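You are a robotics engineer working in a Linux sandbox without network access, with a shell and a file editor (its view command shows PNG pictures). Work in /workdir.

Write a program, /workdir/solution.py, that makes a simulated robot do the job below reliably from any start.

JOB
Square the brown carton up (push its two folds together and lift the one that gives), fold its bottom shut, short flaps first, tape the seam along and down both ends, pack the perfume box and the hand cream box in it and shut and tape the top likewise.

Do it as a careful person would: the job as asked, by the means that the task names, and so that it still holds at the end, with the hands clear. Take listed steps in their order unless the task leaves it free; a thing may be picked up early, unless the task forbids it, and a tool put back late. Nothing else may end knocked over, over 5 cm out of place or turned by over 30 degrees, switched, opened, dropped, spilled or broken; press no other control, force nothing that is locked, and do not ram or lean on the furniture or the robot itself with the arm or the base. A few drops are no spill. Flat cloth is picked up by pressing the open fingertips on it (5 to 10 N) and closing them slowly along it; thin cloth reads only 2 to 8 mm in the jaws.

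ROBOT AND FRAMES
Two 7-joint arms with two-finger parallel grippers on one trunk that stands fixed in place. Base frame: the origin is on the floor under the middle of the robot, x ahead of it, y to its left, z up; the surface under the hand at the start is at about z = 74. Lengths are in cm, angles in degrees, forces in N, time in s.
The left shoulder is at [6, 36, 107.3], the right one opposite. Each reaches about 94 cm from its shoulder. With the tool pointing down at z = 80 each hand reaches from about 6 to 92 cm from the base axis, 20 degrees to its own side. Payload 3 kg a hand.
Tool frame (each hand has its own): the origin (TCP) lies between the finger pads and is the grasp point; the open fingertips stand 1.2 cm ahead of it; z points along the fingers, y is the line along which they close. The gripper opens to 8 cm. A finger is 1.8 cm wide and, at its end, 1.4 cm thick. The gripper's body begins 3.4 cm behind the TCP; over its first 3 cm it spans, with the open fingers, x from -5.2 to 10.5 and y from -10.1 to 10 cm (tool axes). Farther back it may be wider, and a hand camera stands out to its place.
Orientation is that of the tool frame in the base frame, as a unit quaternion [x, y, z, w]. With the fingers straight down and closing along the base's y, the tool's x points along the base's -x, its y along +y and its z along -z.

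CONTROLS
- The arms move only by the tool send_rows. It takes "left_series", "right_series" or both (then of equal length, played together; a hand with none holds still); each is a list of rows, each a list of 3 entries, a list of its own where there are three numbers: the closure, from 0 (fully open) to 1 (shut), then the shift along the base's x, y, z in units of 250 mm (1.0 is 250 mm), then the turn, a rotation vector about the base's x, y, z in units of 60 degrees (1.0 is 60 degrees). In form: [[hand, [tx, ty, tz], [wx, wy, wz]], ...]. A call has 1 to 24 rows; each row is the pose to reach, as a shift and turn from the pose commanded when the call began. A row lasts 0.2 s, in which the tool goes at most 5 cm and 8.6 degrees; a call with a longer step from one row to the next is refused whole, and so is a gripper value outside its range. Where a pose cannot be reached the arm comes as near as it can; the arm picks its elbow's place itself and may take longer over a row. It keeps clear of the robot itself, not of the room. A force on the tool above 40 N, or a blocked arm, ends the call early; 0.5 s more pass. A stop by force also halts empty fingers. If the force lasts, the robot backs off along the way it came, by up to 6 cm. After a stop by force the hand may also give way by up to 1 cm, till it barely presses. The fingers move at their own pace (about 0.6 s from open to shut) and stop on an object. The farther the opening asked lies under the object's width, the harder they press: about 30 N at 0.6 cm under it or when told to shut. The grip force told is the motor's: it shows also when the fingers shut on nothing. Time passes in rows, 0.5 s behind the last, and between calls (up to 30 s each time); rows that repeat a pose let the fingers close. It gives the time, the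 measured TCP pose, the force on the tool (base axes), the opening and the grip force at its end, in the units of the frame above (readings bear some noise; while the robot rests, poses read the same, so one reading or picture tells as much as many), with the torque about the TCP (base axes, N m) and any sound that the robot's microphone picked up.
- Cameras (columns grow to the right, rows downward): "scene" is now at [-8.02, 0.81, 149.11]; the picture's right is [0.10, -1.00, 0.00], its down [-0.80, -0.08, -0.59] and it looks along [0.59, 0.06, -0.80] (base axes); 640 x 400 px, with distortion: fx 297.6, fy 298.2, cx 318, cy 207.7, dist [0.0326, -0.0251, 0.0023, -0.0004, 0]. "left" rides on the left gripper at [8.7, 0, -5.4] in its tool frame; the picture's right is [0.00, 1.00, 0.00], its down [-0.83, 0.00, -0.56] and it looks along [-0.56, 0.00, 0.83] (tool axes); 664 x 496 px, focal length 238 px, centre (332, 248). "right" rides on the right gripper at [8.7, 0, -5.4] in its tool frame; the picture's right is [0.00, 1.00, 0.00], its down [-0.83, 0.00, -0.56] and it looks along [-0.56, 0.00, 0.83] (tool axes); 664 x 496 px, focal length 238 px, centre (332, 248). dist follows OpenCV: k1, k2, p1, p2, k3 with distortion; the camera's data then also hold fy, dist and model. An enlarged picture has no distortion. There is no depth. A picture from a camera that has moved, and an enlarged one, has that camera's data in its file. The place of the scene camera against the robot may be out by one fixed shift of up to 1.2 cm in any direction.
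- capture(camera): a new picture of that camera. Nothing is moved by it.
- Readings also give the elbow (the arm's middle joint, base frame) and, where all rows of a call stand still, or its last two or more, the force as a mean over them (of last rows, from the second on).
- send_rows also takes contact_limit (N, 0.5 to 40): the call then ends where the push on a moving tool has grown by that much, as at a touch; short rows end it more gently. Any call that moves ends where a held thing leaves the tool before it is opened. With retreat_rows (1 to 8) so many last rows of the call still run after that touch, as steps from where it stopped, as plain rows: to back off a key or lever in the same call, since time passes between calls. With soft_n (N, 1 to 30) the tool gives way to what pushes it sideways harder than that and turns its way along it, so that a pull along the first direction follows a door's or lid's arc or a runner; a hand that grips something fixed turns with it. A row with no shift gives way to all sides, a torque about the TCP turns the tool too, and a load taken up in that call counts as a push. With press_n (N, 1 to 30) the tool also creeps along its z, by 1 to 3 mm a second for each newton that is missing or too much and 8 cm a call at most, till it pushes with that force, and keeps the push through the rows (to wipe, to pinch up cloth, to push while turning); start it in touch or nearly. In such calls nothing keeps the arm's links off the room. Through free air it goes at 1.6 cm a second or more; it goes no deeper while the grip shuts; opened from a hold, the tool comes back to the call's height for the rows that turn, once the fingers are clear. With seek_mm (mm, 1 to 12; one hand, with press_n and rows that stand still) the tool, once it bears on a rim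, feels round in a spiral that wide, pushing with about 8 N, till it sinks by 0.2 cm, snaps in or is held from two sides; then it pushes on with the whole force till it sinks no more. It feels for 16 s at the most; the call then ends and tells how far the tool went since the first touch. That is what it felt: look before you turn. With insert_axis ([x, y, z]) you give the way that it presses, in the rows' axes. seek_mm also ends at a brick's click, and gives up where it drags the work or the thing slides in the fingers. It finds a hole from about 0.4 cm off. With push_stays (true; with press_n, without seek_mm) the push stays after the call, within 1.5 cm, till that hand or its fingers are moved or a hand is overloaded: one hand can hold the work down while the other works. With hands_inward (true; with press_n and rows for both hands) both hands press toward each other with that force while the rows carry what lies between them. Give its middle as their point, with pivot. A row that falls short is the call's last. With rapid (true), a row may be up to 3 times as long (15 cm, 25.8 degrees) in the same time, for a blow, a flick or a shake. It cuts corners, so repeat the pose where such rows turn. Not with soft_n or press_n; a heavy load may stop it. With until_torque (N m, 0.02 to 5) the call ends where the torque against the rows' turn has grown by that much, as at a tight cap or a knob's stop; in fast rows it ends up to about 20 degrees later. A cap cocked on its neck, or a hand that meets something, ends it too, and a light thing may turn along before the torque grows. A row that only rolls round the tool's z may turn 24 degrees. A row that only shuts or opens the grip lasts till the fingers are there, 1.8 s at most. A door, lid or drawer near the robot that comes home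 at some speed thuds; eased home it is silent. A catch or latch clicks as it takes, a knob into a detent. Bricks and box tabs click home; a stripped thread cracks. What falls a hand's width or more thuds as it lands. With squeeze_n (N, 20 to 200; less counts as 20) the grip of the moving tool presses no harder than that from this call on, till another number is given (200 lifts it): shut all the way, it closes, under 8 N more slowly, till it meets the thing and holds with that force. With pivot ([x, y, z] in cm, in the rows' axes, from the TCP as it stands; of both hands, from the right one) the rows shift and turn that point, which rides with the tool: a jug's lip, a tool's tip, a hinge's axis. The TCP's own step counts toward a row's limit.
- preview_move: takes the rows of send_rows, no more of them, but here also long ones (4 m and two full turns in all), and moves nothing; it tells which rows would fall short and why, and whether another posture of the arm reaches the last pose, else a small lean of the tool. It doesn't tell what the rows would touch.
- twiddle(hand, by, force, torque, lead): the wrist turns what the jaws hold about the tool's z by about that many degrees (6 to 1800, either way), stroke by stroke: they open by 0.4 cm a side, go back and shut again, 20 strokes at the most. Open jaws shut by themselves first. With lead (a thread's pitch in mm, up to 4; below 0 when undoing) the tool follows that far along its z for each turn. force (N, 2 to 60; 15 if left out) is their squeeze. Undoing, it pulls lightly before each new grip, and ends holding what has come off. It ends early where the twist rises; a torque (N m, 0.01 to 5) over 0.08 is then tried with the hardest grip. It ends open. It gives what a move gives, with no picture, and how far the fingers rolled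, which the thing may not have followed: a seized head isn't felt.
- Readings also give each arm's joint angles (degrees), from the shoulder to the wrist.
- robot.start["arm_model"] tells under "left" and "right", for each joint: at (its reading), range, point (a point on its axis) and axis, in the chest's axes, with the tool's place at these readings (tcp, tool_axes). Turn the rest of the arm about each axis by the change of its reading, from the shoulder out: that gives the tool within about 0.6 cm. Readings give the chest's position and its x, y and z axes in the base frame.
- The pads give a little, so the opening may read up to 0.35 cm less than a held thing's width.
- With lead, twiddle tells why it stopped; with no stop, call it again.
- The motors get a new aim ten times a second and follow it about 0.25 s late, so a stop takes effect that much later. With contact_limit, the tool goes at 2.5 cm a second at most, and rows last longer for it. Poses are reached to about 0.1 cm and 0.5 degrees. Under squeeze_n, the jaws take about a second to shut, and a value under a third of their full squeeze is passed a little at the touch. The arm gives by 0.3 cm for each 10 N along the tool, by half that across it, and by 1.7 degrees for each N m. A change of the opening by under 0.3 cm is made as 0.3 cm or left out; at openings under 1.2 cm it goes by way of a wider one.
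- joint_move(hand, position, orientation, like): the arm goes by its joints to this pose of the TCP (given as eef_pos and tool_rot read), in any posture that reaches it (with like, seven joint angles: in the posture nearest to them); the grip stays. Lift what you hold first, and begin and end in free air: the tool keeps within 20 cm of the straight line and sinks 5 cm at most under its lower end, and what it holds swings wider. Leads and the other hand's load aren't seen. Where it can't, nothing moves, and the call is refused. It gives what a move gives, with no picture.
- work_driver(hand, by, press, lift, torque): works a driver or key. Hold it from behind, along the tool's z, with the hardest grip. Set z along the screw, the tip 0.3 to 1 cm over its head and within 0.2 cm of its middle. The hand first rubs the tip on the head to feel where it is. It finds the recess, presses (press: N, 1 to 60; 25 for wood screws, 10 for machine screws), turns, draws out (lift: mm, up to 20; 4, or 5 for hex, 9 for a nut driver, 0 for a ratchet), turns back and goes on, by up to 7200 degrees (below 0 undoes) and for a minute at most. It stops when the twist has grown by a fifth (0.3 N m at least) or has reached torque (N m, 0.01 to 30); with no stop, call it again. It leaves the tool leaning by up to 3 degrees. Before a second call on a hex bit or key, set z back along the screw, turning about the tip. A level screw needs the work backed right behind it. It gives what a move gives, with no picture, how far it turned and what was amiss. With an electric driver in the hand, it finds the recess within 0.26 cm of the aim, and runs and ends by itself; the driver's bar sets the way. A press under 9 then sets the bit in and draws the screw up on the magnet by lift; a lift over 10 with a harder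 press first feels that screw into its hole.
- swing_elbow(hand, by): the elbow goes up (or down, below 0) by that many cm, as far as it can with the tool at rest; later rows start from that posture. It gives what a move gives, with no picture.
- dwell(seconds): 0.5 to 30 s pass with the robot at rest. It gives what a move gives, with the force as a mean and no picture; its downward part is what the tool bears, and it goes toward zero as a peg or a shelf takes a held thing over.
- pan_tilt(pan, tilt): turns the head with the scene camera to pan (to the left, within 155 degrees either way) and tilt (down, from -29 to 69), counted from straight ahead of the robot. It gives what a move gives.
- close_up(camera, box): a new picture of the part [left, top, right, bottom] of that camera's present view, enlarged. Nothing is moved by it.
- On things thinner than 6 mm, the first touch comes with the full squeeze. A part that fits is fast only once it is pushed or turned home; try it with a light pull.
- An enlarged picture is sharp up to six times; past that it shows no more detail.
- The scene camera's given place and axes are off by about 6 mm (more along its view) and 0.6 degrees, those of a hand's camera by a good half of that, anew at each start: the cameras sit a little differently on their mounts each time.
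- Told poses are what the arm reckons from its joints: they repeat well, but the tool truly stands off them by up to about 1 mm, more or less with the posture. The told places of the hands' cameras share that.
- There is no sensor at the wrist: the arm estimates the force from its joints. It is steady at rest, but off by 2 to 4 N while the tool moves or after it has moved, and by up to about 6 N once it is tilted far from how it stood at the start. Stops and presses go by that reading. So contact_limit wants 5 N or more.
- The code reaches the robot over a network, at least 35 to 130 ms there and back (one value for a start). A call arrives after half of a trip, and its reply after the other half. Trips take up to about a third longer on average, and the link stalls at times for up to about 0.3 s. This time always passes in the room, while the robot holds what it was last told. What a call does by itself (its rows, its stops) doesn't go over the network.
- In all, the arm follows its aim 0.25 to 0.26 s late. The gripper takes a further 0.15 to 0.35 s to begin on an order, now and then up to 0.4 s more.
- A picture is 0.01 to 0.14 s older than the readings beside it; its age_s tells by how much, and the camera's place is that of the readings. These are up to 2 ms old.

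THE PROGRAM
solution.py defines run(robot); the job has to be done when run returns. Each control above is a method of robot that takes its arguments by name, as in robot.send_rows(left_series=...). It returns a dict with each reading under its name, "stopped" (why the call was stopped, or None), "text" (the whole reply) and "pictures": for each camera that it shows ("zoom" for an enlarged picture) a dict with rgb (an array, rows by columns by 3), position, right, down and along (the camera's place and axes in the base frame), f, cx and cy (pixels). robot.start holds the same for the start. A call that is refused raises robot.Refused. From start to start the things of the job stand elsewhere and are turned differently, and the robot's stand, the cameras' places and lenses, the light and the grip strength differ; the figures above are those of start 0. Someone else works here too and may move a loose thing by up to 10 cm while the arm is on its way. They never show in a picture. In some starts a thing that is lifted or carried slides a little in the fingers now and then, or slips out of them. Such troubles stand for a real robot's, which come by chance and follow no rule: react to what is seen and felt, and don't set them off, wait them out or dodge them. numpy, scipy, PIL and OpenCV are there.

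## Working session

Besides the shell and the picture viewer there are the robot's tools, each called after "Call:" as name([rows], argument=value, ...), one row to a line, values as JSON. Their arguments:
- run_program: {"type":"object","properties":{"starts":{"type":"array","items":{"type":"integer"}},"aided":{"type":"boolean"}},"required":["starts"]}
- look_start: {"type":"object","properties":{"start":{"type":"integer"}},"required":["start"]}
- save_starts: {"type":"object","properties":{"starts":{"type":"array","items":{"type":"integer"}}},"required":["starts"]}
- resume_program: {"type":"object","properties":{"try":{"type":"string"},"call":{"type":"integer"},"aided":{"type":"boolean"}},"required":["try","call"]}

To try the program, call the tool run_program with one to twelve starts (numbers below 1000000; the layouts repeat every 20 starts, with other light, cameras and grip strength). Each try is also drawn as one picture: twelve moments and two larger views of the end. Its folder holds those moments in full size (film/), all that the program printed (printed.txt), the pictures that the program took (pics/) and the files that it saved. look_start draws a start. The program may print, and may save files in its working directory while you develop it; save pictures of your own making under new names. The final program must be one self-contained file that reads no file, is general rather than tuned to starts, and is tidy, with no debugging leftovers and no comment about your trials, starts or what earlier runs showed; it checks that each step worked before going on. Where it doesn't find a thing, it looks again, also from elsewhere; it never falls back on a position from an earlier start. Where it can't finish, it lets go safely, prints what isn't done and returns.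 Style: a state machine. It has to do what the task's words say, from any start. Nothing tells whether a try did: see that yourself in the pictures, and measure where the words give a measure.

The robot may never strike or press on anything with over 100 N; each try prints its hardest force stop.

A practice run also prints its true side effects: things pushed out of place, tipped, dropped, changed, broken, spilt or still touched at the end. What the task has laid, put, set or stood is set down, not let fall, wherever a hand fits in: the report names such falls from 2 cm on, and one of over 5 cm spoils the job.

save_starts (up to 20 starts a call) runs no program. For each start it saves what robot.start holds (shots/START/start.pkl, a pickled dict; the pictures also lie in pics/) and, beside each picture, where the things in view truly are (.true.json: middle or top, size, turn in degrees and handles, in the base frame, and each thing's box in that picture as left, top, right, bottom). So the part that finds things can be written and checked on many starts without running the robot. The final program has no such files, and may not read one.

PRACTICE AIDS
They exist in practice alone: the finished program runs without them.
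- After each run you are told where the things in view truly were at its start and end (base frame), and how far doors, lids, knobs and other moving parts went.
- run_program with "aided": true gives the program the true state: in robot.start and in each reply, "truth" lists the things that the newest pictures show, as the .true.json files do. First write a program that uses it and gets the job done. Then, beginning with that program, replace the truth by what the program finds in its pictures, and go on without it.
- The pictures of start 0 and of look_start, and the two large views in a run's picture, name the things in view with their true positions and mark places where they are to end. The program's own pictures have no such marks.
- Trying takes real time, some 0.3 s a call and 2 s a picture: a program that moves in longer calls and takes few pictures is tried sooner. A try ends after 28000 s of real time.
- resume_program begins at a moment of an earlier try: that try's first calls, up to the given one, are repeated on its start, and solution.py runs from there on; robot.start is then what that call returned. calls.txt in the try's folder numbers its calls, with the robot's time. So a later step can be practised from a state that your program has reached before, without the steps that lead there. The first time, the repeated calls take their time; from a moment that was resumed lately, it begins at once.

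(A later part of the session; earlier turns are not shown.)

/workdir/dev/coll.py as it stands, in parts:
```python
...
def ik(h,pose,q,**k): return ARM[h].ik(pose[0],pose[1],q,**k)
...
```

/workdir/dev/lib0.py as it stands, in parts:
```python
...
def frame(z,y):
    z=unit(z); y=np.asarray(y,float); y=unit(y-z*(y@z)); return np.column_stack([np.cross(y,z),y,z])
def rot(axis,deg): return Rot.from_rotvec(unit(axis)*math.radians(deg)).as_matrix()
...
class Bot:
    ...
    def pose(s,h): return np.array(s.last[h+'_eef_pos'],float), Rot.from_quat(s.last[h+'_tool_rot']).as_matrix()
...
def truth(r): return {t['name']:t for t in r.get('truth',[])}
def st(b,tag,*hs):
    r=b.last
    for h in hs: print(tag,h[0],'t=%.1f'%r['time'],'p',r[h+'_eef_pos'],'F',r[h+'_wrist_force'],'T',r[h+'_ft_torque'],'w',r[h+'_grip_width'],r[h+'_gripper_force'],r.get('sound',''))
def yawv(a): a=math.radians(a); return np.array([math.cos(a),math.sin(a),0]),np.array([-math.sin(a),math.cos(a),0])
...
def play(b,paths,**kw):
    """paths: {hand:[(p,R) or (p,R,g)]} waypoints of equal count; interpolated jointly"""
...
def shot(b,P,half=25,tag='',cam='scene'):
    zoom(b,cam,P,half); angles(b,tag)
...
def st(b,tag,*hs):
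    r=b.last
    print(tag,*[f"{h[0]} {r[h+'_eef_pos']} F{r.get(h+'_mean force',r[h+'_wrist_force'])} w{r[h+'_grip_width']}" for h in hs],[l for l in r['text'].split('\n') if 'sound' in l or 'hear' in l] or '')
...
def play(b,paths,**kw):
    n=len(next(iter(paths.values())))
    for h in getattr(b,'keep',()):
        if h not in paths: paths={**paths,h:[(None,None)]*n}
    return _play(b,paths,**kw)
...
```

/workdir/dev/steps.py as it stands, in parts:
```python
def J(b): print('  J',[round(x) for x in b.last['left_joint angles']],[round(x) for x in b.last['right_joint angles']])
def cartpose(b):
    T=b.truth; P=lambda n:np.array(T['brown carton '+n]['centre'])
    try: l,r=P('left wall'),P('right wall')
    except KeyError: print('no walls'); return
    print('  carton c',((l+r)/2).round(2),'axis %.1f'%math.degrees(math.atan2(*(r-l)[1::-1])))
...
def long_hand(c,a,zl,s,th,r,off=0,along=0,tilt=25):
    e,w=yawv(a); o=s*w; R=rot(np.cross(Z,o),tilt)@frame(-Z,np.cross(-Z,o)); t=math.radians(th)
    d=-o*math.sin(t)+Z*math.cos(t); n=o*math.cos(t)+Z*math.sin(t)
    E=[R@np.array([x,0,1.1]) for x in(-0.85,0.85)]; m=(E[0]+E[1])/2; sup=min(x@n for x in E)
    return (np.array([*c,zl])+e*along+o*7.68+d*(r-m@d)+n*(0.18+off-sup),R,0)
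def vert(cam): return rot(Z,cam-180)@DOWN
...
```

View /workdir/dev/b.png

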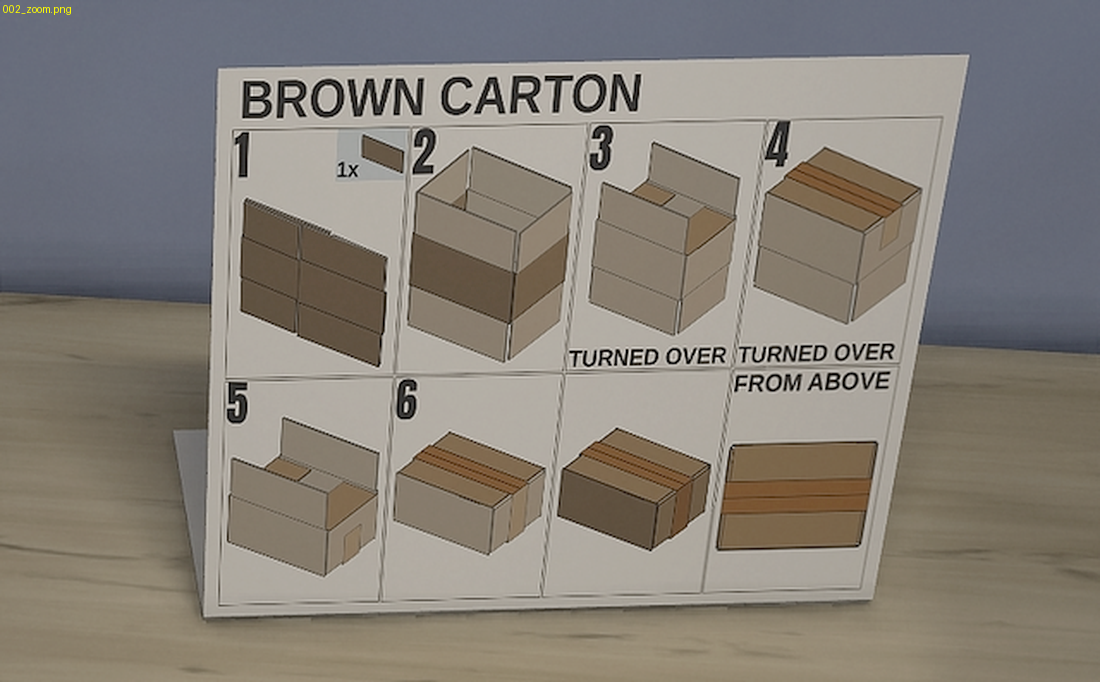

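View /workdir/dev/a.png

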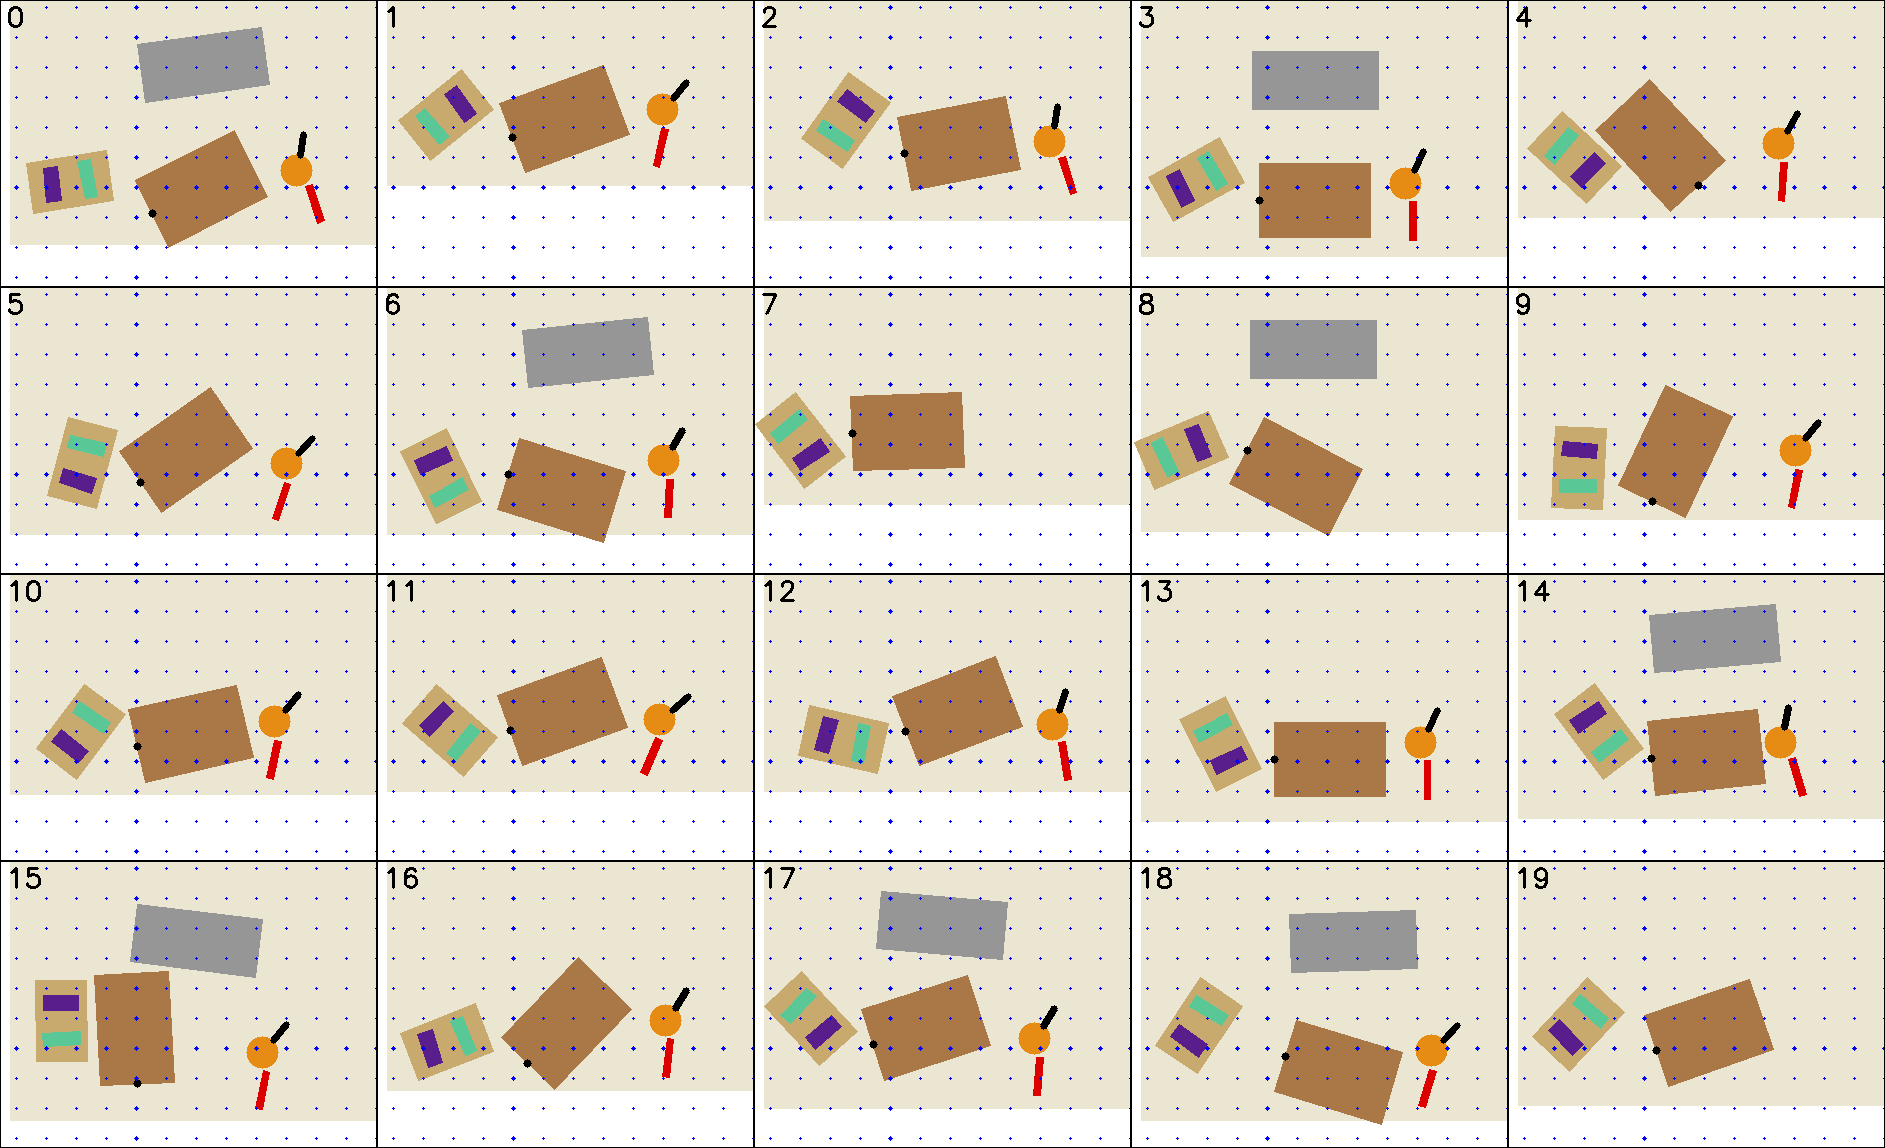

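```bash
cd /workdir; cat >> dev/steps.py <<'E'
def tumble_hand(s,h,up,half,off,roll,tilt,out,g=0.625):
    """h: pinch axis (toward the right hand); up/side carton-fixed; returns pose rel. to carton centre"""
    o=s*h; cam=rot(h,roll)@Z; t=math.radians(tilt)
    z=-cam*math.sin(t)-o*math.cos(t); x=-o*math.sin(t)+cam*math.cos(t)
    R=np.column_stack([x,np.cross(z,x),z]); return o*(half+out)+off-R@np.array([0.85,0,1.1]),R
def tumble(b,c0,c1,h,half,off,roll,turn,tilt,corners,squeeze=0.3,g=0.625,tag=''):
    """corners: (side, up) of the section relative to centre, side=Z x h... lowest one sets the height"""
    side=np.cross(h,Z); pts=[side*a+Z*k for a,k in corners]; c0=np.array(c0,float); c1=np.array(c1,float)
    def W(out,f,dz):
        Q=rot(h,turn*f); c=np.array([*(c0+(c1-c0)*f),74-min((Q@p)[2] for p in pts)+dz]); d={}
        for hand,s in(('left',-1),('right',1)):
            p,R=tumble_hand(s,h,Z,half,side*off[0]+Z*off[1],roll,tilt,out); d[hand]=(c+Q@p,Q@R,g)
        return d
    def go(ws,**kw): return play(b,{x:[w[x] for w in ws] for x in('left','right')},**kw)
    go([W(4,0,10),W(2,0,0)]); J(b); go([W(-squeeze,0,0)],step=0.5,hold=3); st(b,tag+'pinch','left','right')
    go([W(-squeeze,f,1.2) for f in np.linspace(0,1,19)],step=1.5,hold=2); st(b,'turned','left','right'); J(b); shot(b,[*c1,85],35,'turned')
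    go([W(-squeeze,1,0)],step=0.4,hold=2); st(b,'down','left','right')
    go([W(2,1,0)],step=0.5); go([W(4,1,10)]); shot(b,[*c1,85],35,'free'); cartpose(b)
E
cat dev/lib0.py dev/steps.py > solution.py; cat >> solution.py <<'E'
def run(robot):
    b=Bot(robot); c=(51.0,-13.95); a=205.1; e,w=yawv(a); C=np.array([*c,91.4])
    # side = h x Z = w x Z = e ; positive turn about w takes Z -> e
    play(b,{'left':[(C-w*20+Z*12,vert(a+90-180+60),0.6)],'right':[(C+w*20+Z*12,vert(a-60),0.6)]}); J(b)
    tumble(b,c,c,w,7.9,(-4.5,1.5),-30,90,10,[(i*11.36,k) for i in(-1,1) for k in(5.0,-12.35)])
    tumble(b,c,c,w,7.9,(-4.2,5),-90,90,15,[(k,i*11.36) for i in(-1,1) for k in(5.0,-12.35)])
E
sed -n 1,60p dev/kin.py; cat dev/coll.py
```

```text
import numpy as np, math
from scipy.spatial.transform import Rotation as Rot
def rodr(a,t):
    K=np.array([[0,-a[2],a[1]],[a[2],0,-a[0]],[-a[1],a[0],0]]); return np.eye(3)+math.sin(t)*K+(1-math.cos(t))*K@K
class Arm:
    def __init__(s,start,h):
        m=start['arm_model'][h]; c=np.array(start['chest position'])
        s.q0=np.array(m['at']); s.lim=np.array(m['range']); s.P=np.array(m['point'])+c
        s.A=np.array(m['axis']); s.A/=np.linalg.norm(s.A,axis=1)[:,None]
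        s.tcp=np.array(m['tcp'])+c; U,_,V=np.linalg.svd(np.array(m['tool_axes']).T); s.R=U@V
    def fk(s,q):
        R=np.eye(3); t=np.zeros(3); P=[];A=[]
        for i in range(7):
            P.append(R@s.P[i]+t); A.append(R@s.A[i]); Q=rodr(s.A[i],math.radians(q[i]-s.q0[i]))
            t=t+R@(s.P[i]-Q@s.P[i]); R=R@Q
        return R@s.tcp+t,R@s.R,np.array(P),np.array(A)
    def ik(s,p,R,q,rest=None,it=40,pull=0.15):
        q=np.array(q,float); mid=s.lim.mean(1); half=(s.lim[:,1]-s.lim[:,0])/2
        for k in range(it):
            x,X,P,A=s.fk(q); e=np.r_[(p-x)/20,Rot.from_matrix(R@X.T).as_rotvec()]
            J=np.vstack([np.cross(A,x-P).T/20,A.T]); Ji=J.T@np.linalg.inv(J@J.T+1e-3*np.eye(6))
            n=(q-mid)/half; g=-n**7*0.6
            if rest is not None: g=g+pull*np.radians(rest-q)*np.array([1,.3,1,0,.3,0,0])
            d=Ji@e+((np.eye(7)-Ji@J)@g if k<it-6 else 0); d*=min(1,0.3/max(1e-9,abs(d).max()))
            q=np.clip(q+np.degrees(d),s.lim[:,0],s.lim[:,1])
        x,X,P,A=s.fk(q)
        return q,np.linalg.norm(p-x)+20*Rot.from_matrix(R@X.T).magnitude(),(np.minimum(q-s.lim[:,0],s.lim[:,1]-q)).min()
import sys,pickle; sys.path.insert(0,'/workdir/dev')
from lib0 import *; from kin import Arm
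exec(open('/workdir/dev/steps.py').read())
start=pickle.load(open('/workdir/shots/3/start.pkl','rb')); ARM={h:Arm(start,h) for h in('left','right')}
def meet(P,A,i,j):
    n=np.cross(A[i],A[j]); t=np.cross(P[j]-P[i],A[j])@n/(n@n); return P[i]+A[i]*t
def caps(h,q):
    x,R,P,A=ARM[h].fk(q); S=meet(P,A,0,1); W=meet(P,A,4,5); E=P[3]+A[3]*((S-P[3])@A[3]); T=lambda *v:x+R@np.array(v,float)
    return dict(up=(S,E,6.5),fore=(E,W,6),wr=(W,T(0,0,-21),5.5),l7=(T(0,0,-24),T(0,0,-13),4.8),slab=(T(0,-7.5,-7),T(0,7.5,-7),3.2),cam=(T(9,0,-6.8),T(3,0,-11),2.4),box=(T(-3.5,0,-6.5),T(0,0,-7),2),fin=(T(0,-3,-1),T(0,3,-1),2))
ts=np.linspace(0,1,13)[:,None]
def gap(ql,qr):
    L,Rr=caps('left',ql),caps('right',qr); best=(99,)
    for n,(a,b,r) in L.items():
        for m,(c,d,s) in Rr.items():
            D=np.linalg.norm((a+(b-a)*ts)[:,None]-(c+(d-c)*ts)[None],axis=2).min()-r-s
            if D<best[0]: best=(round(D,1),n,m)
    return best
def ik(h,pose,q,**k): return ARM[h].ik(pose[0],pose[1],q,**k)
if __name__=='__main__':
    print('sym long flaps (ok)',gap([10,26,41,118,-61,29,72],[15,15,2,119,18,66,-148]))
    c=(50,-14.9);a=245;e,w=yawv(a)
    qr=ik('right',long_hand(c,a,91.2,1,90,4.4,-.65,-5.5),[15,20,2,112,18,66,-146])[0]
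    print('032 after',gap([2.4,27.7,61.2,111.7,-41.6,51.9,21.6],qr))
    print('031 ok',gap([86,50,-42,76,20,71,112],[16,20,4,111,17,68,-143]))
    R=rot(w,15)@vert(a-180); 
    for dw in(0,-8.3):
        p=np.array([*c,0])+e*8.8+w*(-4.5+dw)+Z*(98+(dw<0)*1.8); print('033',dw,gap(ik('left',(p,R),[2,27,55,111,-41,52,-20])[0],qr))
    H=holder(c,a,91.4,8,-45,15,0); q=ik('left',(H[0]-w*15+Z*8-e*1.9,vert(a-90)),[-4,-26,30,143,14,61,12],rest=np.array([-4,-26,50,143,14,61,12]))[0]; print('034',q.round(),gap(q,[6,59,22,55,54,126,60]))
```

```bash
cd /workdir; tail -3 runs/025_start3/printed.txt >/dev/null; grep -n '^\[' runs/025_start3/printed.txt | head -4; cat > dev/t1.py <<'E'
from coll import *
print(ARM['left'].lim.T, ARM['right'].lim.T)
for c,a in(((51,-14),205),((55,-12),205),((65,-12),192)):
  e,w=yawv(a)
  for hand,s,q in(('left',-1,[10,20,20,110,-20,60,0]),('right',1,[10,20,20,110,0,60,0])):
    for j7 in(-170,-60,60):
      out=[]; qq=np.array(q,float); qq[6]=j7
      for roll,z,tilt in((0,14,10),(-30,14,10),(0,14,10),(60,16,10),(0,16,10),(-90,16,15),(-45,16,15),(0,9,15),(45,16,15),(90,16,15)):
        p,R=tumble_hand(s,w,Z,7.9,np.zeros(3),roll,tilt,0); qq,err,m=ik(hand,(p+[*c,74+z],R),qq,it=80)
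        if roll: out.append(f'{roll}:{qq.round().astype(int).tolist()}'+('!' if err>.3 else ''))
      if j7==-170: print(c,hand,*out)
E
cd dev; python3 t1.py
```

```text
2:[0.4, 38.7, 33.9, 129.3, 116.9, 58.0, -25.3] [-26.9, 29.0, 1.4, 138.2, 67.1, 88.3, -18.4]
5:[-10.4, 38.2, 34.8, 124.4, 92.4, 63.2, 80.5] [-17.7, 29.4, 2.0, 129.2, 68.2, 93.3, 80.0]
8:[-12.3, -18.0, 39.4, 129.2, 12.5, 65.1, 20.5] [-12.8, -24.6, 4.0, 139.5, 2.0, 65.1, -10.4]
[[-164.  -99. -164.    6. -164.  -33. -209.]
 [ 164.   99.  164.  174.  164.  179.  119.]] [[-164.  -99. -164.    6. -164.  -33. -209.]
 [ 164.   99.  164.  174.  164.  179.  119.]]
(51, -14) left -30:[-27, 82, 55, 137, -39, -33, -206]! 60:[118, 99, -64, 152, 20, -33, -147]! -90:[-36, 94, 58, 128, -73, -28, -129] -45:[-30, 78, 58, 137, -43, -33, -186]! 45:[111, 80, -65, 156, 4, -33, -156]! 90:[120, 99, -64, 144, 27, -33, -172]!
(51, -14) right -30:[-77, 99, 82, 112, -35, 80, -209]! 60:[-126, 99, 59, 141, -59, 60, -209]! -90:[-62, 89, 71, 100, -3, 91, -198] -45:[-71, 99, 84, 107, -30, 87, -209]! 45:[-107, 99, 71, 135, -60, 56, -209]! 90:[-64, 60, 59, 122, 38, 64, -46]
(55, -12) left -30:[-31, 82, 55, 131, -47, -33, -199]! 60:[112, 99, -65, 151, 19, -33, -148]! -90:[-50, 99, 67, 133, -47, -8, -163]! -45:[-34, 80, 57, 131, -55, -29, -175] 45:[95, 63, -61, 154, -6, -33, -177]! 90:[113, 99, -65, 141, 27, -33, -172]!
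(55, -12) right -30:[-68, 99, 85, 104, -34, 80, -209]! 60:[-114, 99, 65, 135, -60, 50, -209]! -90:[-53, 89, 71, 90, 0, 93, -199] -45:[-62, 99, 87, 98, -29, 88, -209]! 45:[-94, 99, 76, 128, -60, 51, -209]! 90:[-57, 62, 58, 114, 39, 65, -44]
(65, -12) left -30:[-44, 99, 77, 111, -48, 12, -209]! 60:[-33, 99, 73, 87, -146, -16, -199]! -90:[-8, 91, 49, 49, -135, -33, -34]! -45:[-12, 84, 50, 62, -139, -33, -76]! 45:[-34, 99, 72, 92, -144, -9, -184] 90:[-38, 99, 85, 93, -164, -6, -209]!
(65, -12) right -30:[-63, 99, 88, 96, -34, 70, -209]! 60:[-82, 99, 82, 120, -65, 32, -209]! -90:[-49, 89, 70, 80, 5, 87, -199] -45:[-57, 99, 89, 89, -29, 79, -209]! 45:[-78, 99, 84, 118, -63, 39, -209]! 90:[-90, 99, 74, 125, -75, 14, -209]!
```

```bash
cd /workdir; cat > dev/t1.py <<'E'
from coll import *
for c,a in(((51,-14),205),((55,-12),205),((65,-12),192)):
  e,w=yawv(a)
  for hand,s,q in(('left',-1,[0,38,34,129,110,58,10]),('right',1,[-20,29,2,135,67,88,10])):
      out=[]; qq=np.array(q,float)
      for roll,z,tilt in((0,14,10),(-30,14,10),(0,14,10),(60,16,10),(0,16,10),(-90,16,15),(-45,16,15),(0,9,15),(45,16,15),(90,16,15)):
        p,R=tumble_hand(s,w,Z,7.9,np.zeros(3),roll,tilt,0); qq,err,m=ik(hand,(p+[*c,74+z],R),qq,it=80,rest=np.array(q,float))
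        if roll or z==9: out.append(f'{roll}:{qq.round().astype(int).tolist()}'.replace(' ','')+('!' if err>.3 else ''))
      print(c,hand,*out)
E
cd dev; python3 t1.py
```

```text
(51, -14) left -30:[-6,33,41,134,138,53,27] 60:[-16,36,52,138,155,57,-78] -90:[-18,40,50,133,119,56,91] -45:[-5,28,40,134,130,51,52] 0:[-5,40,40,131,146,48,-12] 45:[-8,28,46,138,162,53,-59] 90:[-31,57,63,139,155,59,-130]
(51, -14) right -30:[-11,41,6,106,53,98,59] 60:[-14,36,7,115,64,94,-32] -90:[11,49,-19,94,60,124,114] -45:[-8,39,4,103,49,103,76] 0:[-11,43,8,109,54,87,27] 45:[-14,32,8,118,64,88,-17] 90:[-15,35,7,118,71,95,-63]
(55, -12) left -30:[-7,34,38,131,131,52,32] 60:[-13,33,45,134,150,56,-71] -90:[-19,40,47,129,113,56,96] -45:[-6,29,38,130,123,50,56] 0:[-6,40,38,127,139,46,-6] 45:[-6,28,41,134,156,51,-54] 90:[-27,47,57,135,153,59,-118]
(55, -12) right -30:[-9,46,6,97,55,100,63] 60:[-12,40,9,107,66,93,-28] -90:[11,55,-20,84,66,127,119] -45:[-5,45,3,94,52,104,80] 0:[-10,47,8,100,55,88,31] 45:[-12,36,9,110,65,87,-13] 90:[-13,40,9,111,73,94,-60]
(65, -12) left -30:[-5,45,31,107,98,52,57] 60:[-7,43,35,111,118,48,-46] -90:[-4,47,27,102,90,67,119]! -45:[-3,43,29,106,90,54,80] 0:[-3,50,32,105,102,42,22] 45:[-6,41,36,111,121,41,-31] 90:[-10,44,38,113,128,52,-85]
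(65, -12) right -30:[-9,51,6,88,64,95,70] 60:[-13,45,9,99,76,86,-23] -90:[5,60,-16,74,77,120,119]! -45:[-6,51,2,84,62,100,87] 0:[-10,52,8,91,63,83,37] 45:[-12,41,10,103,75,80,-8] 90:[-14,44,10,103,83,86,-56]
```

```bash
cd /workdir; cat >> dev/steps.py <<'E'
def jm(b,h,pose,like):
    b.last=b.r.joint_move(hand=h,position=[float(x) for x in pose[0]],orientation=[float(x) for x in Rot.from_matrix(pose[1]).as_quat()],like=like); b.cmd[h]=(np.array(pose[0]),pose[1])
    if b.last['stopped']: print('JM',b.last['stopped'])
E
cat dev/lib0.py dev/steps.py > solution.py; cat >> solution.py <<'E'
def run(robot):
    b=Bot(robot); c=(51.0,-13.95); a=205.1; e,w=yawv(a); C=np.array([*c,91.4])
    for hand,s,q in(('left',-1,[0,25,40,134,140,55,-20]),('right',1,[-12,30,7,115,60,92,0])):
        p,R=tumble_hand(s,w,Z,7.9,np.zeros(3),30,10,6); jm(b,hand,(p+C+Z*8,R),q)
    J(b)
    tumble(b,c,c,w,7.9,(4.5,1.5),30,-90,10,[(i*11.36,k) for i in(-1,1) for k in(5.0,-12.35)])
    tumble(b,c,c,w,7.9,(4.2,5),90,-90,15,[(-k,i*11.36) for i in(-1,1) for k in(5.0,-12.35)])
    for n,t in b.truth.items():
        if 'brown' in n: print(n[13:],t.get('centre'),t.get('pivot'),t.get('now'))
E
```

```text
(no output)
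```

Call:
resume_program(try="040_start3", call=143, aided=true)

```text
start 3: the program ran to its end; ended at 313 s after 12 calls; force stops 0; side effects: none; picture: runs/041_start3/film.png
truly, at the start (base frame, cm): brown carton middle [45.5, -8.5, 74.2], turned -90.0 degrees; perfume box middle [49.5, 28.8, 76.4], turned -154.0 degrees; brown carton inside top [41.2, -8.5, 81.8], turned -90.0 degrees; hand cream box middle [55.3, 18.2, 76.2], turned -149.0 degrees; brown carton back top flap middle [54.1, -23.5, 75.1], turned to 0.0 degrees (shut 90.0, open 0.0); wooden tray middle [52.4, 23.5, 74.6], turned -61.0 degrees; brown carton back wall middle [45.5, -23.5, 75.1], turned to 178.0 degrees (shut 90.0, open 0.0); brown carton front top flap middle [54.1, -8.5, 74.2], turned to 0.0 degrees (shut 90.0, open 0.0); brown carton left top flap middle [53.7, -5.0, 74.8], turned to 0.0 degrees (shut 90.0, open 0.0); brown carton left wall middle [45.5, -5.0, 74.8], turned to 2.0 degrees (shut 90.0, open 0.0); carton leaflet middle [85.5, -16.0, 87.3], turned -90.0 degrees; brown carton back bottom flap middle [36.8, -23.5, 75.1], turned to 0.0 degrees (shut 90.0, open 0.0); brown carton front bottom flap middle [36.8, -8.5, 74.2], turned to 0.0 degrees (shut 90.0, open 0.0); brown carton left bottom flap middle [37.2, -5.0, 74.8], turned to 0.0 degrees (shut 90.0, open 0.0); red tape gun middle [47.6, -47.0, 76.9], turned 0.0 degrees
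truly, at the end (base frame, cm): brown carton middle [47.7, -7.1, 85.4], turned -64.0 degrees; perfume box middle [49.5, 28.8, 76.4], turned -154.0 degrees; hand cream box middle [55.3, 18.2, 76.2], turned -149.0 degrees; brown carton right wall middle [51.2, -14.2, 96.5], turned to 89.0 degrees (shut 90.0, open 0.0); brown carton right top flap middle [43.7, -17.8, 96.5], turned to 0.0 degrees (shut 90.0, open 0.0); brown carton back wall middle [54.4, -20.9, 85.3], turned to 91.0 degrees (shut 90.0, open 0.0); brown carton back top flap middle [46.6, -24.6, 85.3], turned to 1.4 degrees (shut 90.0, open 0.0); brown carton front top flap middle [40.0, -10.8, 85.4], turned to -0.3 degrees (shut 90.0, open 0.0); brown carton front bottom flap middle [53.7, -8.5, 85.3], turned to 90.3 degrees (shut 90.0, open 0.0); brown carton back bottom flap middle [57.1, -15.4, 85.4], turned to 90.3 degrees (shut 90.0, open 0.0); brown carton left bottom flap middle [55.0, -11.9, 78.0], turned to 90.0 degrees (shut 90.0, open 0.0); brown carton left wall middle [51.0, -13.9, 74.2], turned to 89.0 degrees (shut 90.0, open 0.0); brown carton left top flap middle [43.6, -17.4, 74.2], turned to 0.0 degrees (shut 90.0, open 0.0); red tape gun middle [47.6, -46.9, 76.9], turned 0.0 degrees; carton leaflet middle [85.5, -16.0, 87.3], turned -90.0 degrees; wooden tray middle [52.4, 23.5, 74.6], turned -61.0 degrees
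truly, parts that move: brown carton back top flap turns from 90 (shut) to 0 (open) degrees: 0 at the start, 0 to 1.4 on the way, 1.4 at the end; brown carton back wall turns from 90 (shut) to 0 (open) degrees: 178 at the start, 91 to 178 on the way, 91 at the end; brown carton front top flap turns from 90 (shut) to 0 (open) degrees: 0 at the start, -1.4 to 0 on the way, -0.3 at the end; brown carton left top flap turns from 90 (shut) to 0 (open) degrees: 0 at the start, 0 to 0 on the way, 0 at the end; brown carton left wall turns from 90 (shut) to 0 (open) degrees: 2 at the start, 2 to 89 on the way, 89 at the end; brown carton back bottom flap turns from 90 (shut) to 0 (open) degrees: 0 at the start, 0 to 90.3 on the way, 90.3 at the end; brown carton front bottom flap turns from 90 (shut) to 0 (open) degrees: 0 at the start, 0 to 90.3 on the way, 90.3 at the end; brown carton left bottom flap turns from 90 (shut) to 0 (open) degrees: 0 at the start, 0 to 90 on the way, 90 at the end
  J [16, -2, 22, 150, 151, 54, -15] [-21, 29, 10, 109, 57, 101, 8]
  J [25, 22, 18, 144, 161, 65, -32] [-20, 35, 10, 118, 55, 92, -5]
pinch l [43.37, -7.43, 87.28] F[-5.71, 8.63, 3.26] w3.04 r [51.14, -24.1, 87.26] F[3.92, -6.62, -0.68] w3.0 
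turned l [48.04, -5.25, 90.66] F[-5.66, 8.55, 1.99] w3.06 r [55.81, -21.94, 90.69] F[6.4, -7.1, -1.48] w3.0 
  J [9, 24, 24, 136, 133, 63, 70] [-10, 42, 5, 101, 53, 106, 92]
ANG turned Kbf=90 Ktf=1 Kw=91 fbf=90 lbf=90 lw=89 rw=89 | [47.8, -7.1, 86.4] 61.0 90
down l [48.0, -5.4, 89.64] F[-5.3, 6.79, 4.3] w3.06 r [55.82, -22.06, 89.68] F[4.78, -7.8, 2.16] w3.0 
ANG free Kbf=90 Ktf=1 Kw=91 fbf=90 lbf=90 lw=89 rw=89 | [47.7, -7.1, 85.4] -64.0 91
  carton c [ 51.1  -14.05  85.35] axis -56.3
SHORT left 10.2 46.5 [0.7, -3.8, 42.6, 149.1, 163.6, 48.9, -32.6] ['left hand out of reach, approached as far as the arm can: row 14 (row 14: joint 5 at its end (1 is at the shoulder); short by 0.5 cm and 7.0 degrees)', "left joints allow a turn about the tool's z of: [190.0, -150.0]", "right joints allow a turn about the tool's z of: [130.0, -190.0]"]
```

```bash
cd /workdir; python3 - <<'E'
s=open('dev/steps.py').read()
s=s.replace("squeeze=0.3,g=0.625,tag=''):","squeeze=0.3,g=0.625,tag='',dyaw=0):").replace("Q=rot(h,turn*f); c=","Q=rot(Z,dyaw*f)@rot(h,turn*f); c=")
open('dev/steps.py','w').write(s)
E
cat dev/lib0.py dev/steps.py > solution.py; cat >> solution.py <<'E'
def run(robot):
    b=Bot(robot); c=(51.0,-13.95); a=205.1; e,w=yawv(a); C=np.array([*c,91.4])
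    for hand,s,q in(('left',-1,[0,25,40,134,140,55,-20]),('right',1,[-12,30,7,115,60,92,0])):
        p,R=tumble_hand(s,w,Z,7.9,np.zeros(3),30,10,6); jm(b,hand,(p+C+Z*8,R),q)
    J(b); c1=(53,-13); w1=yawv(183)[1]
    tumble(b,c,c1,w,7.9,(4.5,1.5),30,-90,10,[(i*11.36,k) for i in(-1,1) for k in(5.0,-12.35)],dyaw=183-a)
    tumble(b,c1,c1,w1,7.9,(4.2,5),90,-90,15,[(-k,i*11.36) for i in(-1,1) for k in(5.0,-12.35)],dyaw=17)
    for n,t in b.truth.items():
        if 'brown' in n: print(n[13:],t.get('centre'),t.get('pivot'),t.get('now'))
E
```

```text
(no output)
```

Call:
resume_program(try="040_start3", call=143, aided=true)

```text
start 3: the program ran to its end; ended at 327 s after 19 calls; force stops 0; side effects: none; picture: runs/042_start3/film.png
truly, at the start (base frame, cm): brown carton middle [45.5, -8.5, 74.2], turned -90.0 degrees; perfume box middle [49.5, 28.8, 76.4], turned -154.0 degrees; brown carton inside top [41.2, -8.5, 81.8], turned -90.0 degrees; hand cream box middle [55.3, 18.2, 76.2], turned -149.0 degrees; brown carton back top flap middle [54.1, -23.5, 75.1], turned to 0.0 degrees (shut 90.0, open 0.0); wooden tray middle [52.4, 23.5, 74.6], turned -61.0 degrees; brown carton back wall middle [45.5, -23.5, 75.1], turned to 178.0 degrees (shut 90.0, open 0.0); brown carton front top flap middle [54.1, -8.5, 74.2], turned to 0.0 degrees (shut 90.0, open 0.0); brown carton left top flap middle [53.7, -5.0, 74.8], turned to 0.0 degrees (shut 90.0, open 0.0); brown carton left wall middle [45.5, -5.0, 74.8], turned to 2.0 degrees (shut 90.0, open 0.0); carton leaflet middle [85.5, -16.0, 87.3], turned -90.0 degrees; brown carton back bottom flap middle [36.8, -23.5, 75.1], turned to 0.0 degrees (shut 90.0, open 0.0); brown carton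 front bottom flap middle [36.8, -8.5, 74.2], turned to 0.0 degrees (shut 90.0, open 0.0); brown carton left bottom flap middle [37.2, -5.0, 74.8], turned to 0.0 degrees (shut 90.0, open 0.0); red tape gun middle [47.6, -47.0, 76.9], turned 0.0 degrees
truly, at the end (base frame, cm): brown carton middle [50.4, -5.8, 79.0], turned 19.0 degrees; perfume box middle [49.5, 28.8, 76.4], turned -154.0 degrees; hand cream box middle [55.3, 18.2, 76.2], turned -149.0 degrees; brown carton front top flap middle [50.4, -5.8, 87.6], turned to -0.3 degrees (shut 90.0, open 0.0); brown carton back top flap middle [55.6, -20.1, 87.6], turned to 1.4 degrees (shut 90.0, open 0.0); brown carton right top flap middle [63.6, -9.3, 87.2], turned to 0.0 degrees (shut 90.0, open 0.0); brown carton back wall middle [55.7, -20.2, 79.0], turned to 91.0 degrees (shut 90.0, open 0.0); brown carton right wall middle [63.6, -9.3, 79.0], turned to 89.0 degrees (shut 90.0, open 0.0); brown carton front bottom flap middle [51.6, -9.4, 74.2], turned to 90.3 degrees (shut 90.0, open 0.0); brown carton back bottom flap middle [54.4, -16.6, 74.2], turned to 90.3 degrees (shut 90.0, open 0.0); brown carton left top flap middle [42.5, -16.7, 87.2], turned to 0.0 degrees (shut 90.0, open 0.0); brown carton right bottom flap middle [60.0, -10.6, 74.6], turned to 90.0 degrees (shut 90.0, open 0.0); brown carton left wall middle [42.5, -16.7, 79.0], turned to 89.0 degrees (shut 90.0, open 0.0); brown carton left bottom flap middle [46.1, -15.4, 74.6], turned to 90.0 degrees (shut 90.0, open 0.0); carton leaflet middle [85.5, -16.0, 87.3], turned -90.0 degrees; wooden tray middle [52.4, 23.5, 74.6], turned -61.0 degrees
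truly, parts that move: brown carton back top flap turns from 90 (shut) to 0 (open) degrees: 0 at the start, 0 to 1.4 on the way, 1.4 at the end; brown carton back wall turns from 90 (shut) to 0 (open) degrees: 178 at the start, 91 to 178 on the way, 91 at the end; brown carton front top flap turns from 90 (shut) to 0 (open) degrees: 0 at the start, -0.3 to 0 on the way, -0.3 at the end; brown carton left top flap turns from 90 (shut) to 0 (open) degrees: 0 at the start, 0 to 0 on the way, 0 at the end; brown carton left wall turns from 90 (shut) to 0 (open) degrees: 2 at the start, 2 to 89 on the way, 89 at the end; brown carton back bottom flap turns from 90 (shut) to 0 (open) degrees: 0 at the start, 0 to 90.3 on the way, 90.3 at the end; brown carton front bottom flap turns from 90 (shut) to 0 (open) degrees: 0 at the start, 0 to 90.3 on the way, 90.3 at the end; brown carton left bottom flap turns from 90 (shut) to 0 (open) degrees: 0 at the start, 0 to 90 on the way, 90 at the end
  J [16, -2, 22, 151, 152, 54, -16] [-22, 29, 11, 108, 56, 101, 8]
  J [25, 22, 18, 144, 161, 65, -32] [-20, 35, 10, 118, 55, 92, -4]
pinch l [43.36, -7.44, 87.28] F[-5.93, 9.32, 4.36] w3.04 r [51.13, -24.11, 87.28] F[4.53, -6.9, -0.26] w3.02 
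turned l [53.6, -3.74, 90.69] F[-2.6, 7.12, 1.74] w3.06 r [54.48, -22.15, 90.71] F[2.98, -6.95, -3.47] w3.02 
  J [8, 33, 17, 119, 98, 70, 87] [-14, 31, 7, 121, 69, 92, 88]
ANG turned Kbf=90 Ktf=1 Kw=91 fbf=90 lbf=90 lw=89 rw=89 | [52.7, -5.4, 86.4] 52.0 90
down l [53.61, -3.83, 89.65] F[-3.35, 8.53, 4.7] w3.06 r [54.47, -22.23, 89.61] F[0.73, -8.57, -0.03] w3.02 
ANG free Kbf=90 Ktf=1 Kw=91 fbf=90 lbf=90 lw=89 rw=89 | [52.7, -5.4, 85.4] -87.0 91
  carton c [ 53.1  -13.1   85.35] axis -90.0
  J [12, 24, 17, 138, 132, 73, -82] [-19, 22, 6, 142, 88, 88, -74]
pinch l [48.89, -3.95, 90.32] F[-0.32, 10.57, 2.59] w3.02 r [49.88, -22.47, 90.43] F[0.78, -8.81, -1.57] w3.02 
turned l [54.53, -2.66, 83.71] F[-5.19, 8.12, 1.61] w3.06 r [60.95, -20.02, 83.85] F[5.39, -4.9, -0.25] w3.02 
  J [5, 36, 25, 124, 128, 49, 9] [-6, 45, 5, 101, 61, 87, 32]
ANG turned Kbf=90 Ktf=1 Kw=91 fbf=90 lbf=90 lw=89 rbf=90 rw=89 | [50.4, -5.8, 79.9] 19.0 89
down l [54.62, -2.7, 82.77] F[-5.23, 9.26, 4.57] w3.07 r [60.95, -20.11, 82.73] F[4.52, -5.83, -0.01] w3.02 
ANG free Kbf=90 Ktf=1 Kw=91 fbf=90 lbf=90 lw=89 rbf=90 rw=89 | [50.4, -5.8, 79.0] 19.0 90
  carton c [ 53.05 -13.    79.  ] axis 19.3
 [50.4, -5.8, 79.0] None None
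inside None None None
front top flap [50.4, -5.8, 87.6] [50.4, -5.8, 83.8] -0.3
back top flap [55.6, -20.1, 87.6] [55.7, -20.2, 83.8] 1.4
right top flap [63.6, -9.3, 87.2] [63.6, -9.3, 83.4] 0.0
back wall [55.7, -20.2, 79.0] [66.0, -16.4, 79.0] 91.0
right wall [63.6, -9.3, 79.0] [60.8, -2.3, 79.0] 89.0
front bottom flap [51.6, -9.4, 74.2] [50.4, -5.8, 74.2] 90.3
back bottom flap [54.4, -16.6, 74.2] [55.7, -20.2, 74.2] 90.3
left top flap [42.5, -16.7, 87.2] [42.5, -16.7, 83.4] 0.0
right bottom flap [60.0, -10.6, 74.6] [63.6, -9.3, 74.6] 90.0
left wall [42.5, -16.7, 79.0] [45.2, -23.7, 79.0] 89.0
left bottom flap [46.1, -15.4, 74.6] [42.5, -16.7, 74.6] 90.0
```

```bash
cd /workdir
cat >> dev/steps.py <<'E'
def flap_yaw(b,c0,a0,c,a,zl,start=0):
    c0=np.array(c0); c=np.array(c)
    def go(ws,**kw): return play(b,{'left':[long_hand(x[0],x[1],zl,-1,*x[2:]) for x in ws],'right':[long_hand(x[0],x[1],zl,1,*x[2:]) for x in ws]},**kw)
    go([(c0,a0,start,12,3),(c0,a0,start,5.5,2),(c0,a0,start,5.5,0),(c0,a0,12,5.3,0)]); J(b)
    go([(c0+(c-c0)*f,a0+(a-a0)*f,12,5.3,0) for f in np.linspace(0,1,13)],hold=1); st(b,'yawed','left','right'); shot(b,[*c,zl],20,'yawed'); cartpose(b); J(b)
    return go
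def spread_hand(c,a,zl,s,th,r,off=0,tilt=15):
    e,w=yawv(a); o=s*w; R=rot(np.cross(Z,o),tilt)@frame(-Z,np.cross(-Z,o)); t=math.radians(th)
    d=o*math.sin(t)+Z*math.cos(t); n=-o*math.cos(t)+Z*math.sin(t)
    E=[R@np.array([x,0,1.1]) for x in(-0.85,0.85)]; m=(E[0]+E[1])/2; sup=min(x@n for x in E)
    return (np.array([*c,zl])+o*7.68+d*(r-m@d)+n*(0.18+off-sup),R,0)
def spread(b,c,a,zl,end=92):
    def go(ws,**kw): return play(b,{'left':[spread_hand(c,a,zl,-1,*x) for x in ws],'right':[spread_hand(c,a,zl,1,*x) for x in ws]},**kw)
    go([(0,11,1),(0,5.5,1)]); J(b); go([(t,5.5) for t in np.linspace(0,end,16)],hold=3); st(b,'spread','left','right'); shot(b,[*c,zl],22,'spread')
    go([(t,5.5,0.2) for t in np.linspace(end,35,5)]+[(20,12,0)]); shot(b,[*c,zl],22,'let go'); cartpose(b); J(b)
def box_hand(ctr,cam,tilt=24,shift=1.2):
    d,w=yawv(cam); R=rot(w,-tilt)@vert(cam); return np.array(ctr)+d*shift,R
E
cat dev/lib0.py dev/steps.py > solution.py; cat >> solution.py <<'E'
def run(robot):
    b=Bot(robot); c=(53.05,-13); a=199.3; zl=83.8
    for hand,s,q in(('left',-1,[10,26,41,118,-61,29,30]),('right',1,[15,15,2,119,18,66,-110])):
        jm(b,hand,long_hand(c,a,zl,s,0,16,4),q)
    J(b); go=flap_yaw(b,c,a,c,245,zl); a=245
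    go([(c,a,0,5.5,2),(c,a,0,11,2)])
    spread(b,c,a,zl)
    e,w=yawv(a); play(b,{'right':[([45,-42,108],vert(a+60))],'left':[([52,20,100],vert(a-90))]}); J(b)
    shot(b,[52,10,80],35); print(b.truth['perfume box'],b.truth['hand cream box']); print(box_hand([0,0,0],-25)[1].round(2))
E
```

```text
(no output)
```

```bash
cd /workdir; tail -2 runs/042_start3/calls.txt
```

```text
161 326.5 s send_rows
162 326.6 s close_up
```

Call:
resume_program(try="042_start3", call=162, aided=true)

```text
start 3: the program ran to its end; ended at 353 s after 14 calls; force stops 0; side effects: none; picture: runs/043_start3/film.png
truly, at the start (base frame, cm): brown carton middle [45.5, -8.5, 74.2], turned -90.0 degrees; perfume box middle [49.5, 28.8, 76.4], turned -154.0 degrees; brown carton inside top [41.2, -8.5, 81.8], turned -90.0 degrees; hand cream box middle [55.3, 18.2, 76.2], turned -149.0 degrees; brown carton back top flap middle [54.1, -23.5, 75.1], turned to 0.0 degrees (shut 90.0, open 0.0); wooden tray middle [52.4, 23.5, 74.6], turned -61.0 degrees; brown carton back wall middle [45.5, -23.5, 75.1], turned to 178.0 degrees (shut 90.0, open 0.0); brown carton front top flap middle [54.1, -8.5, 74.2], turned to 0.0 degrees (shut 90.0, open 0.0); brown carton left top flap middle [53.7, -5.0, 74.8], turned to 0.0 degrees (shut 90.0, open 0.0); brown carton left wall middle [45.5, -5.0, 74.8], turned to 2.0 degrees (shut 90.0, open 0.0); carton leaflet middle [85.5, -16.0, 87.3], turned -90.0 degrees; brown carton back bottom flap middle [36.8, -23.5, 75.1], turned to 0.0 degrees (shut 90.0, open 0.0); brown carton front bottom flap middle [36.8, -8.5, 74.2], turned to 0.0 degrees (shut 90.0, open 0.0); brown carton left bottom flap middle [37.2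, -5.0, 74.8], turned to 0.0 degrees (shut 90.0, open 0.0); red tape gun middle [47.6, -47.0, 76.9], turned 0.0 degrees
truly, at the end (base frame, cm): brown carton middle [45.9, -10.2, 79.0], turned 65.0 degrees; perfume box middle [49.5, 28.8, 76.4], turned -154.0 degrees; brown carton inside top [52.8, -13.5, 74.8], turned 65.0 degrees; hand cream box middle [55.3, 18.2, 76.2], turned -149.0 degrees; wooden tray middle [52.4, 23.5, 74.6], turned -61.0 degrees; brown carton right top flap middle [57.6, -3.2, 87.2], turned to 0.0 degrees (shut 90.0, open 0.0); brown carton left top flap middle [48.2, -23.5, 87.2], turned to 0.0 degrees (shut 90.0, open 0.0); brown carton right wall middle [57.6, -3.2, 79.0], turned to 89.0 degrees (shut 90.0, open 0.0); red tape gun middle [47.6, -46.9, 76.9], turned 0.0 degrees; brown carton front top flap middle [43.3, -9.0, 86.4], turned to -47.1 degrees (shut 90.0, open 0.0); brown carton left wall middle [48.2, -23.5, 79.0], turned to 89.0 degrees (shut 90.0, open 0.0); brown carton back top flap middle [62.4, -17.7, 86.4], turned to -47.4 degrees (shut 90.0, open 0.0); brown carton right bottom flap middle [56.0, -6.7, 74.6], turned to 90.0 degrees (shut 90.0, open 0.0); brown carton left bottom flap middle [49.7, -20.0, 74.6], turned to 90.0 degrees (shut 90.0, open 0.0); brown carton front bottom flap middle [49.3, -11.8, 74.2], turned to 90.3 degrees (shut 90.0, open 0.0); brown carton back wall middle [59.9, -16.5, 79.0], turned to 91.0 degrees (shut 90.0, open 0.0)
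truly, parts that move: brown carton back top flap turns from 90 (shut) to 0 (open) degrees: 0 at the start, -91.7 to 11.3 on the way, -47.4 at the end; brown carton back wall turns from 90 (shut) to 0 (open) degrees: 178 at the start, 91 to 178 on the way, 91 at the end; brown carton front top flap turns from 90 (shut) to 0 (open) degrees: 0 at the start, -91 to 11.5 on the way, -47.1 at the end; brown carton left top flap turns from 90 (shut) to 0 (open) degrees: 0 at the start, 0 to 0 on the way, 0 at the end; brown carton left wall turns from 90 (shut) to 0 (open) degrees: 2 at the start, 2 to 89 on the way, 89 at the end; brown carton back bottom flap turns from 90 (shut) to 0 (open) degrees: 0 at the start, 0 to 90.3 on the way, 90.3 at the end; brown carton front bottom flap turns from 90 (shut) to 0 (open) degrees: 0 at the start, 0 to 90.3 on the way, 90.3 at the end; brown carton left bottom flap turns from 90 (shut) to 0 (open) degrees: 0 at the start, 0 to 90 on the way, 90 at the end
  J [-51, 31, 89, 135, -36, 28, -9] [7, 4, -3, 124, 28, 62, -120]
  J [-17, 35, 55, 127, -45, 16, -1] [16, 13, -4, 129, 36, 47, -125]
yawed l [45.78, -9.74, 90.27] F[-6.6, 2.6, 1.5] w8.0 r [60.34, -16.4, 90.27] F[4.6, -1.9, 3.0] w7.97 
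ANG yawed Kbf=90 Ktf=11 Kw=91 fbf=90 ftf=12 lbf=90 lw=89 rw=89 | [45.9, -10.2, 79.0] 65.0 90
  carton c [ 52.95 -13.3   79.  ] axis 64.8
  J [22, 21, 25, 126, -58, 19, 71] [15, 27, 0, 104, 17, 68, -149]
  J [19, 25, 30, 119, -37, 30, 50] [20, 21, -1, 115, 13, 56, -145]
spread l [40.92, -7.35, 85.28] F[2.43, -1.39, 4.33] w8.0 r [65.28, -18.62, 85.2] F[-1.05, 2.25, 6.4] w7.96 
ANG spread Kbf=90 Ktf=-92 Kw=91 fbf=90 ftf=-91 lbf=90 lw=89 rw=89 | [45.9, -10.2, 79.0] 65.0 90
ANG let go Kbf=90 Ktf=-47 Kw=91 fbf=90 ftf=-47 lbf=90 lw=89 rbf=90 rw=89 | [45.9, -10.2, 79.0] 65.0 90
  carton c [ 52.9  -13.35  79.  ] axis 65.2
  J [15, 10, 36, 129, -24, 31, 44] [17, 22, -2, 104, 12, 67, -146]
  J [-3, -6, 22, 136, 3, 50, -8] [4, -28, -12, 145, -6, 63, -129]
ANG  Ktf=-47 Kw=91 fbf=90 ftf=-47 lbf=90 lw=89 rbf=90 rw=89 | [45.9, -10.2, 79.0] 65.0 90
{'name': 'perfume box', 'centre': [49.5, 28.8, 76.4], 'size': [11.5, 5.0, 3.8], 'yaw': -154.0, 'tilt': 0, 'foot_top_z': [74.5, 78.3]} {'name': 'hand cream box', 'centre': [55.3, 18.2, 76.2], 'size': [12.5, 4.2, 3.4], 'yaw': -149.0, 'tilt': 0, 'foot_top_z': [74.5, 77.9]}
[[ 0.83 -0.42  0.37]
 [-0.39 -0.91 -0.17]
 [ 0.41  0.   -0.91]]
```

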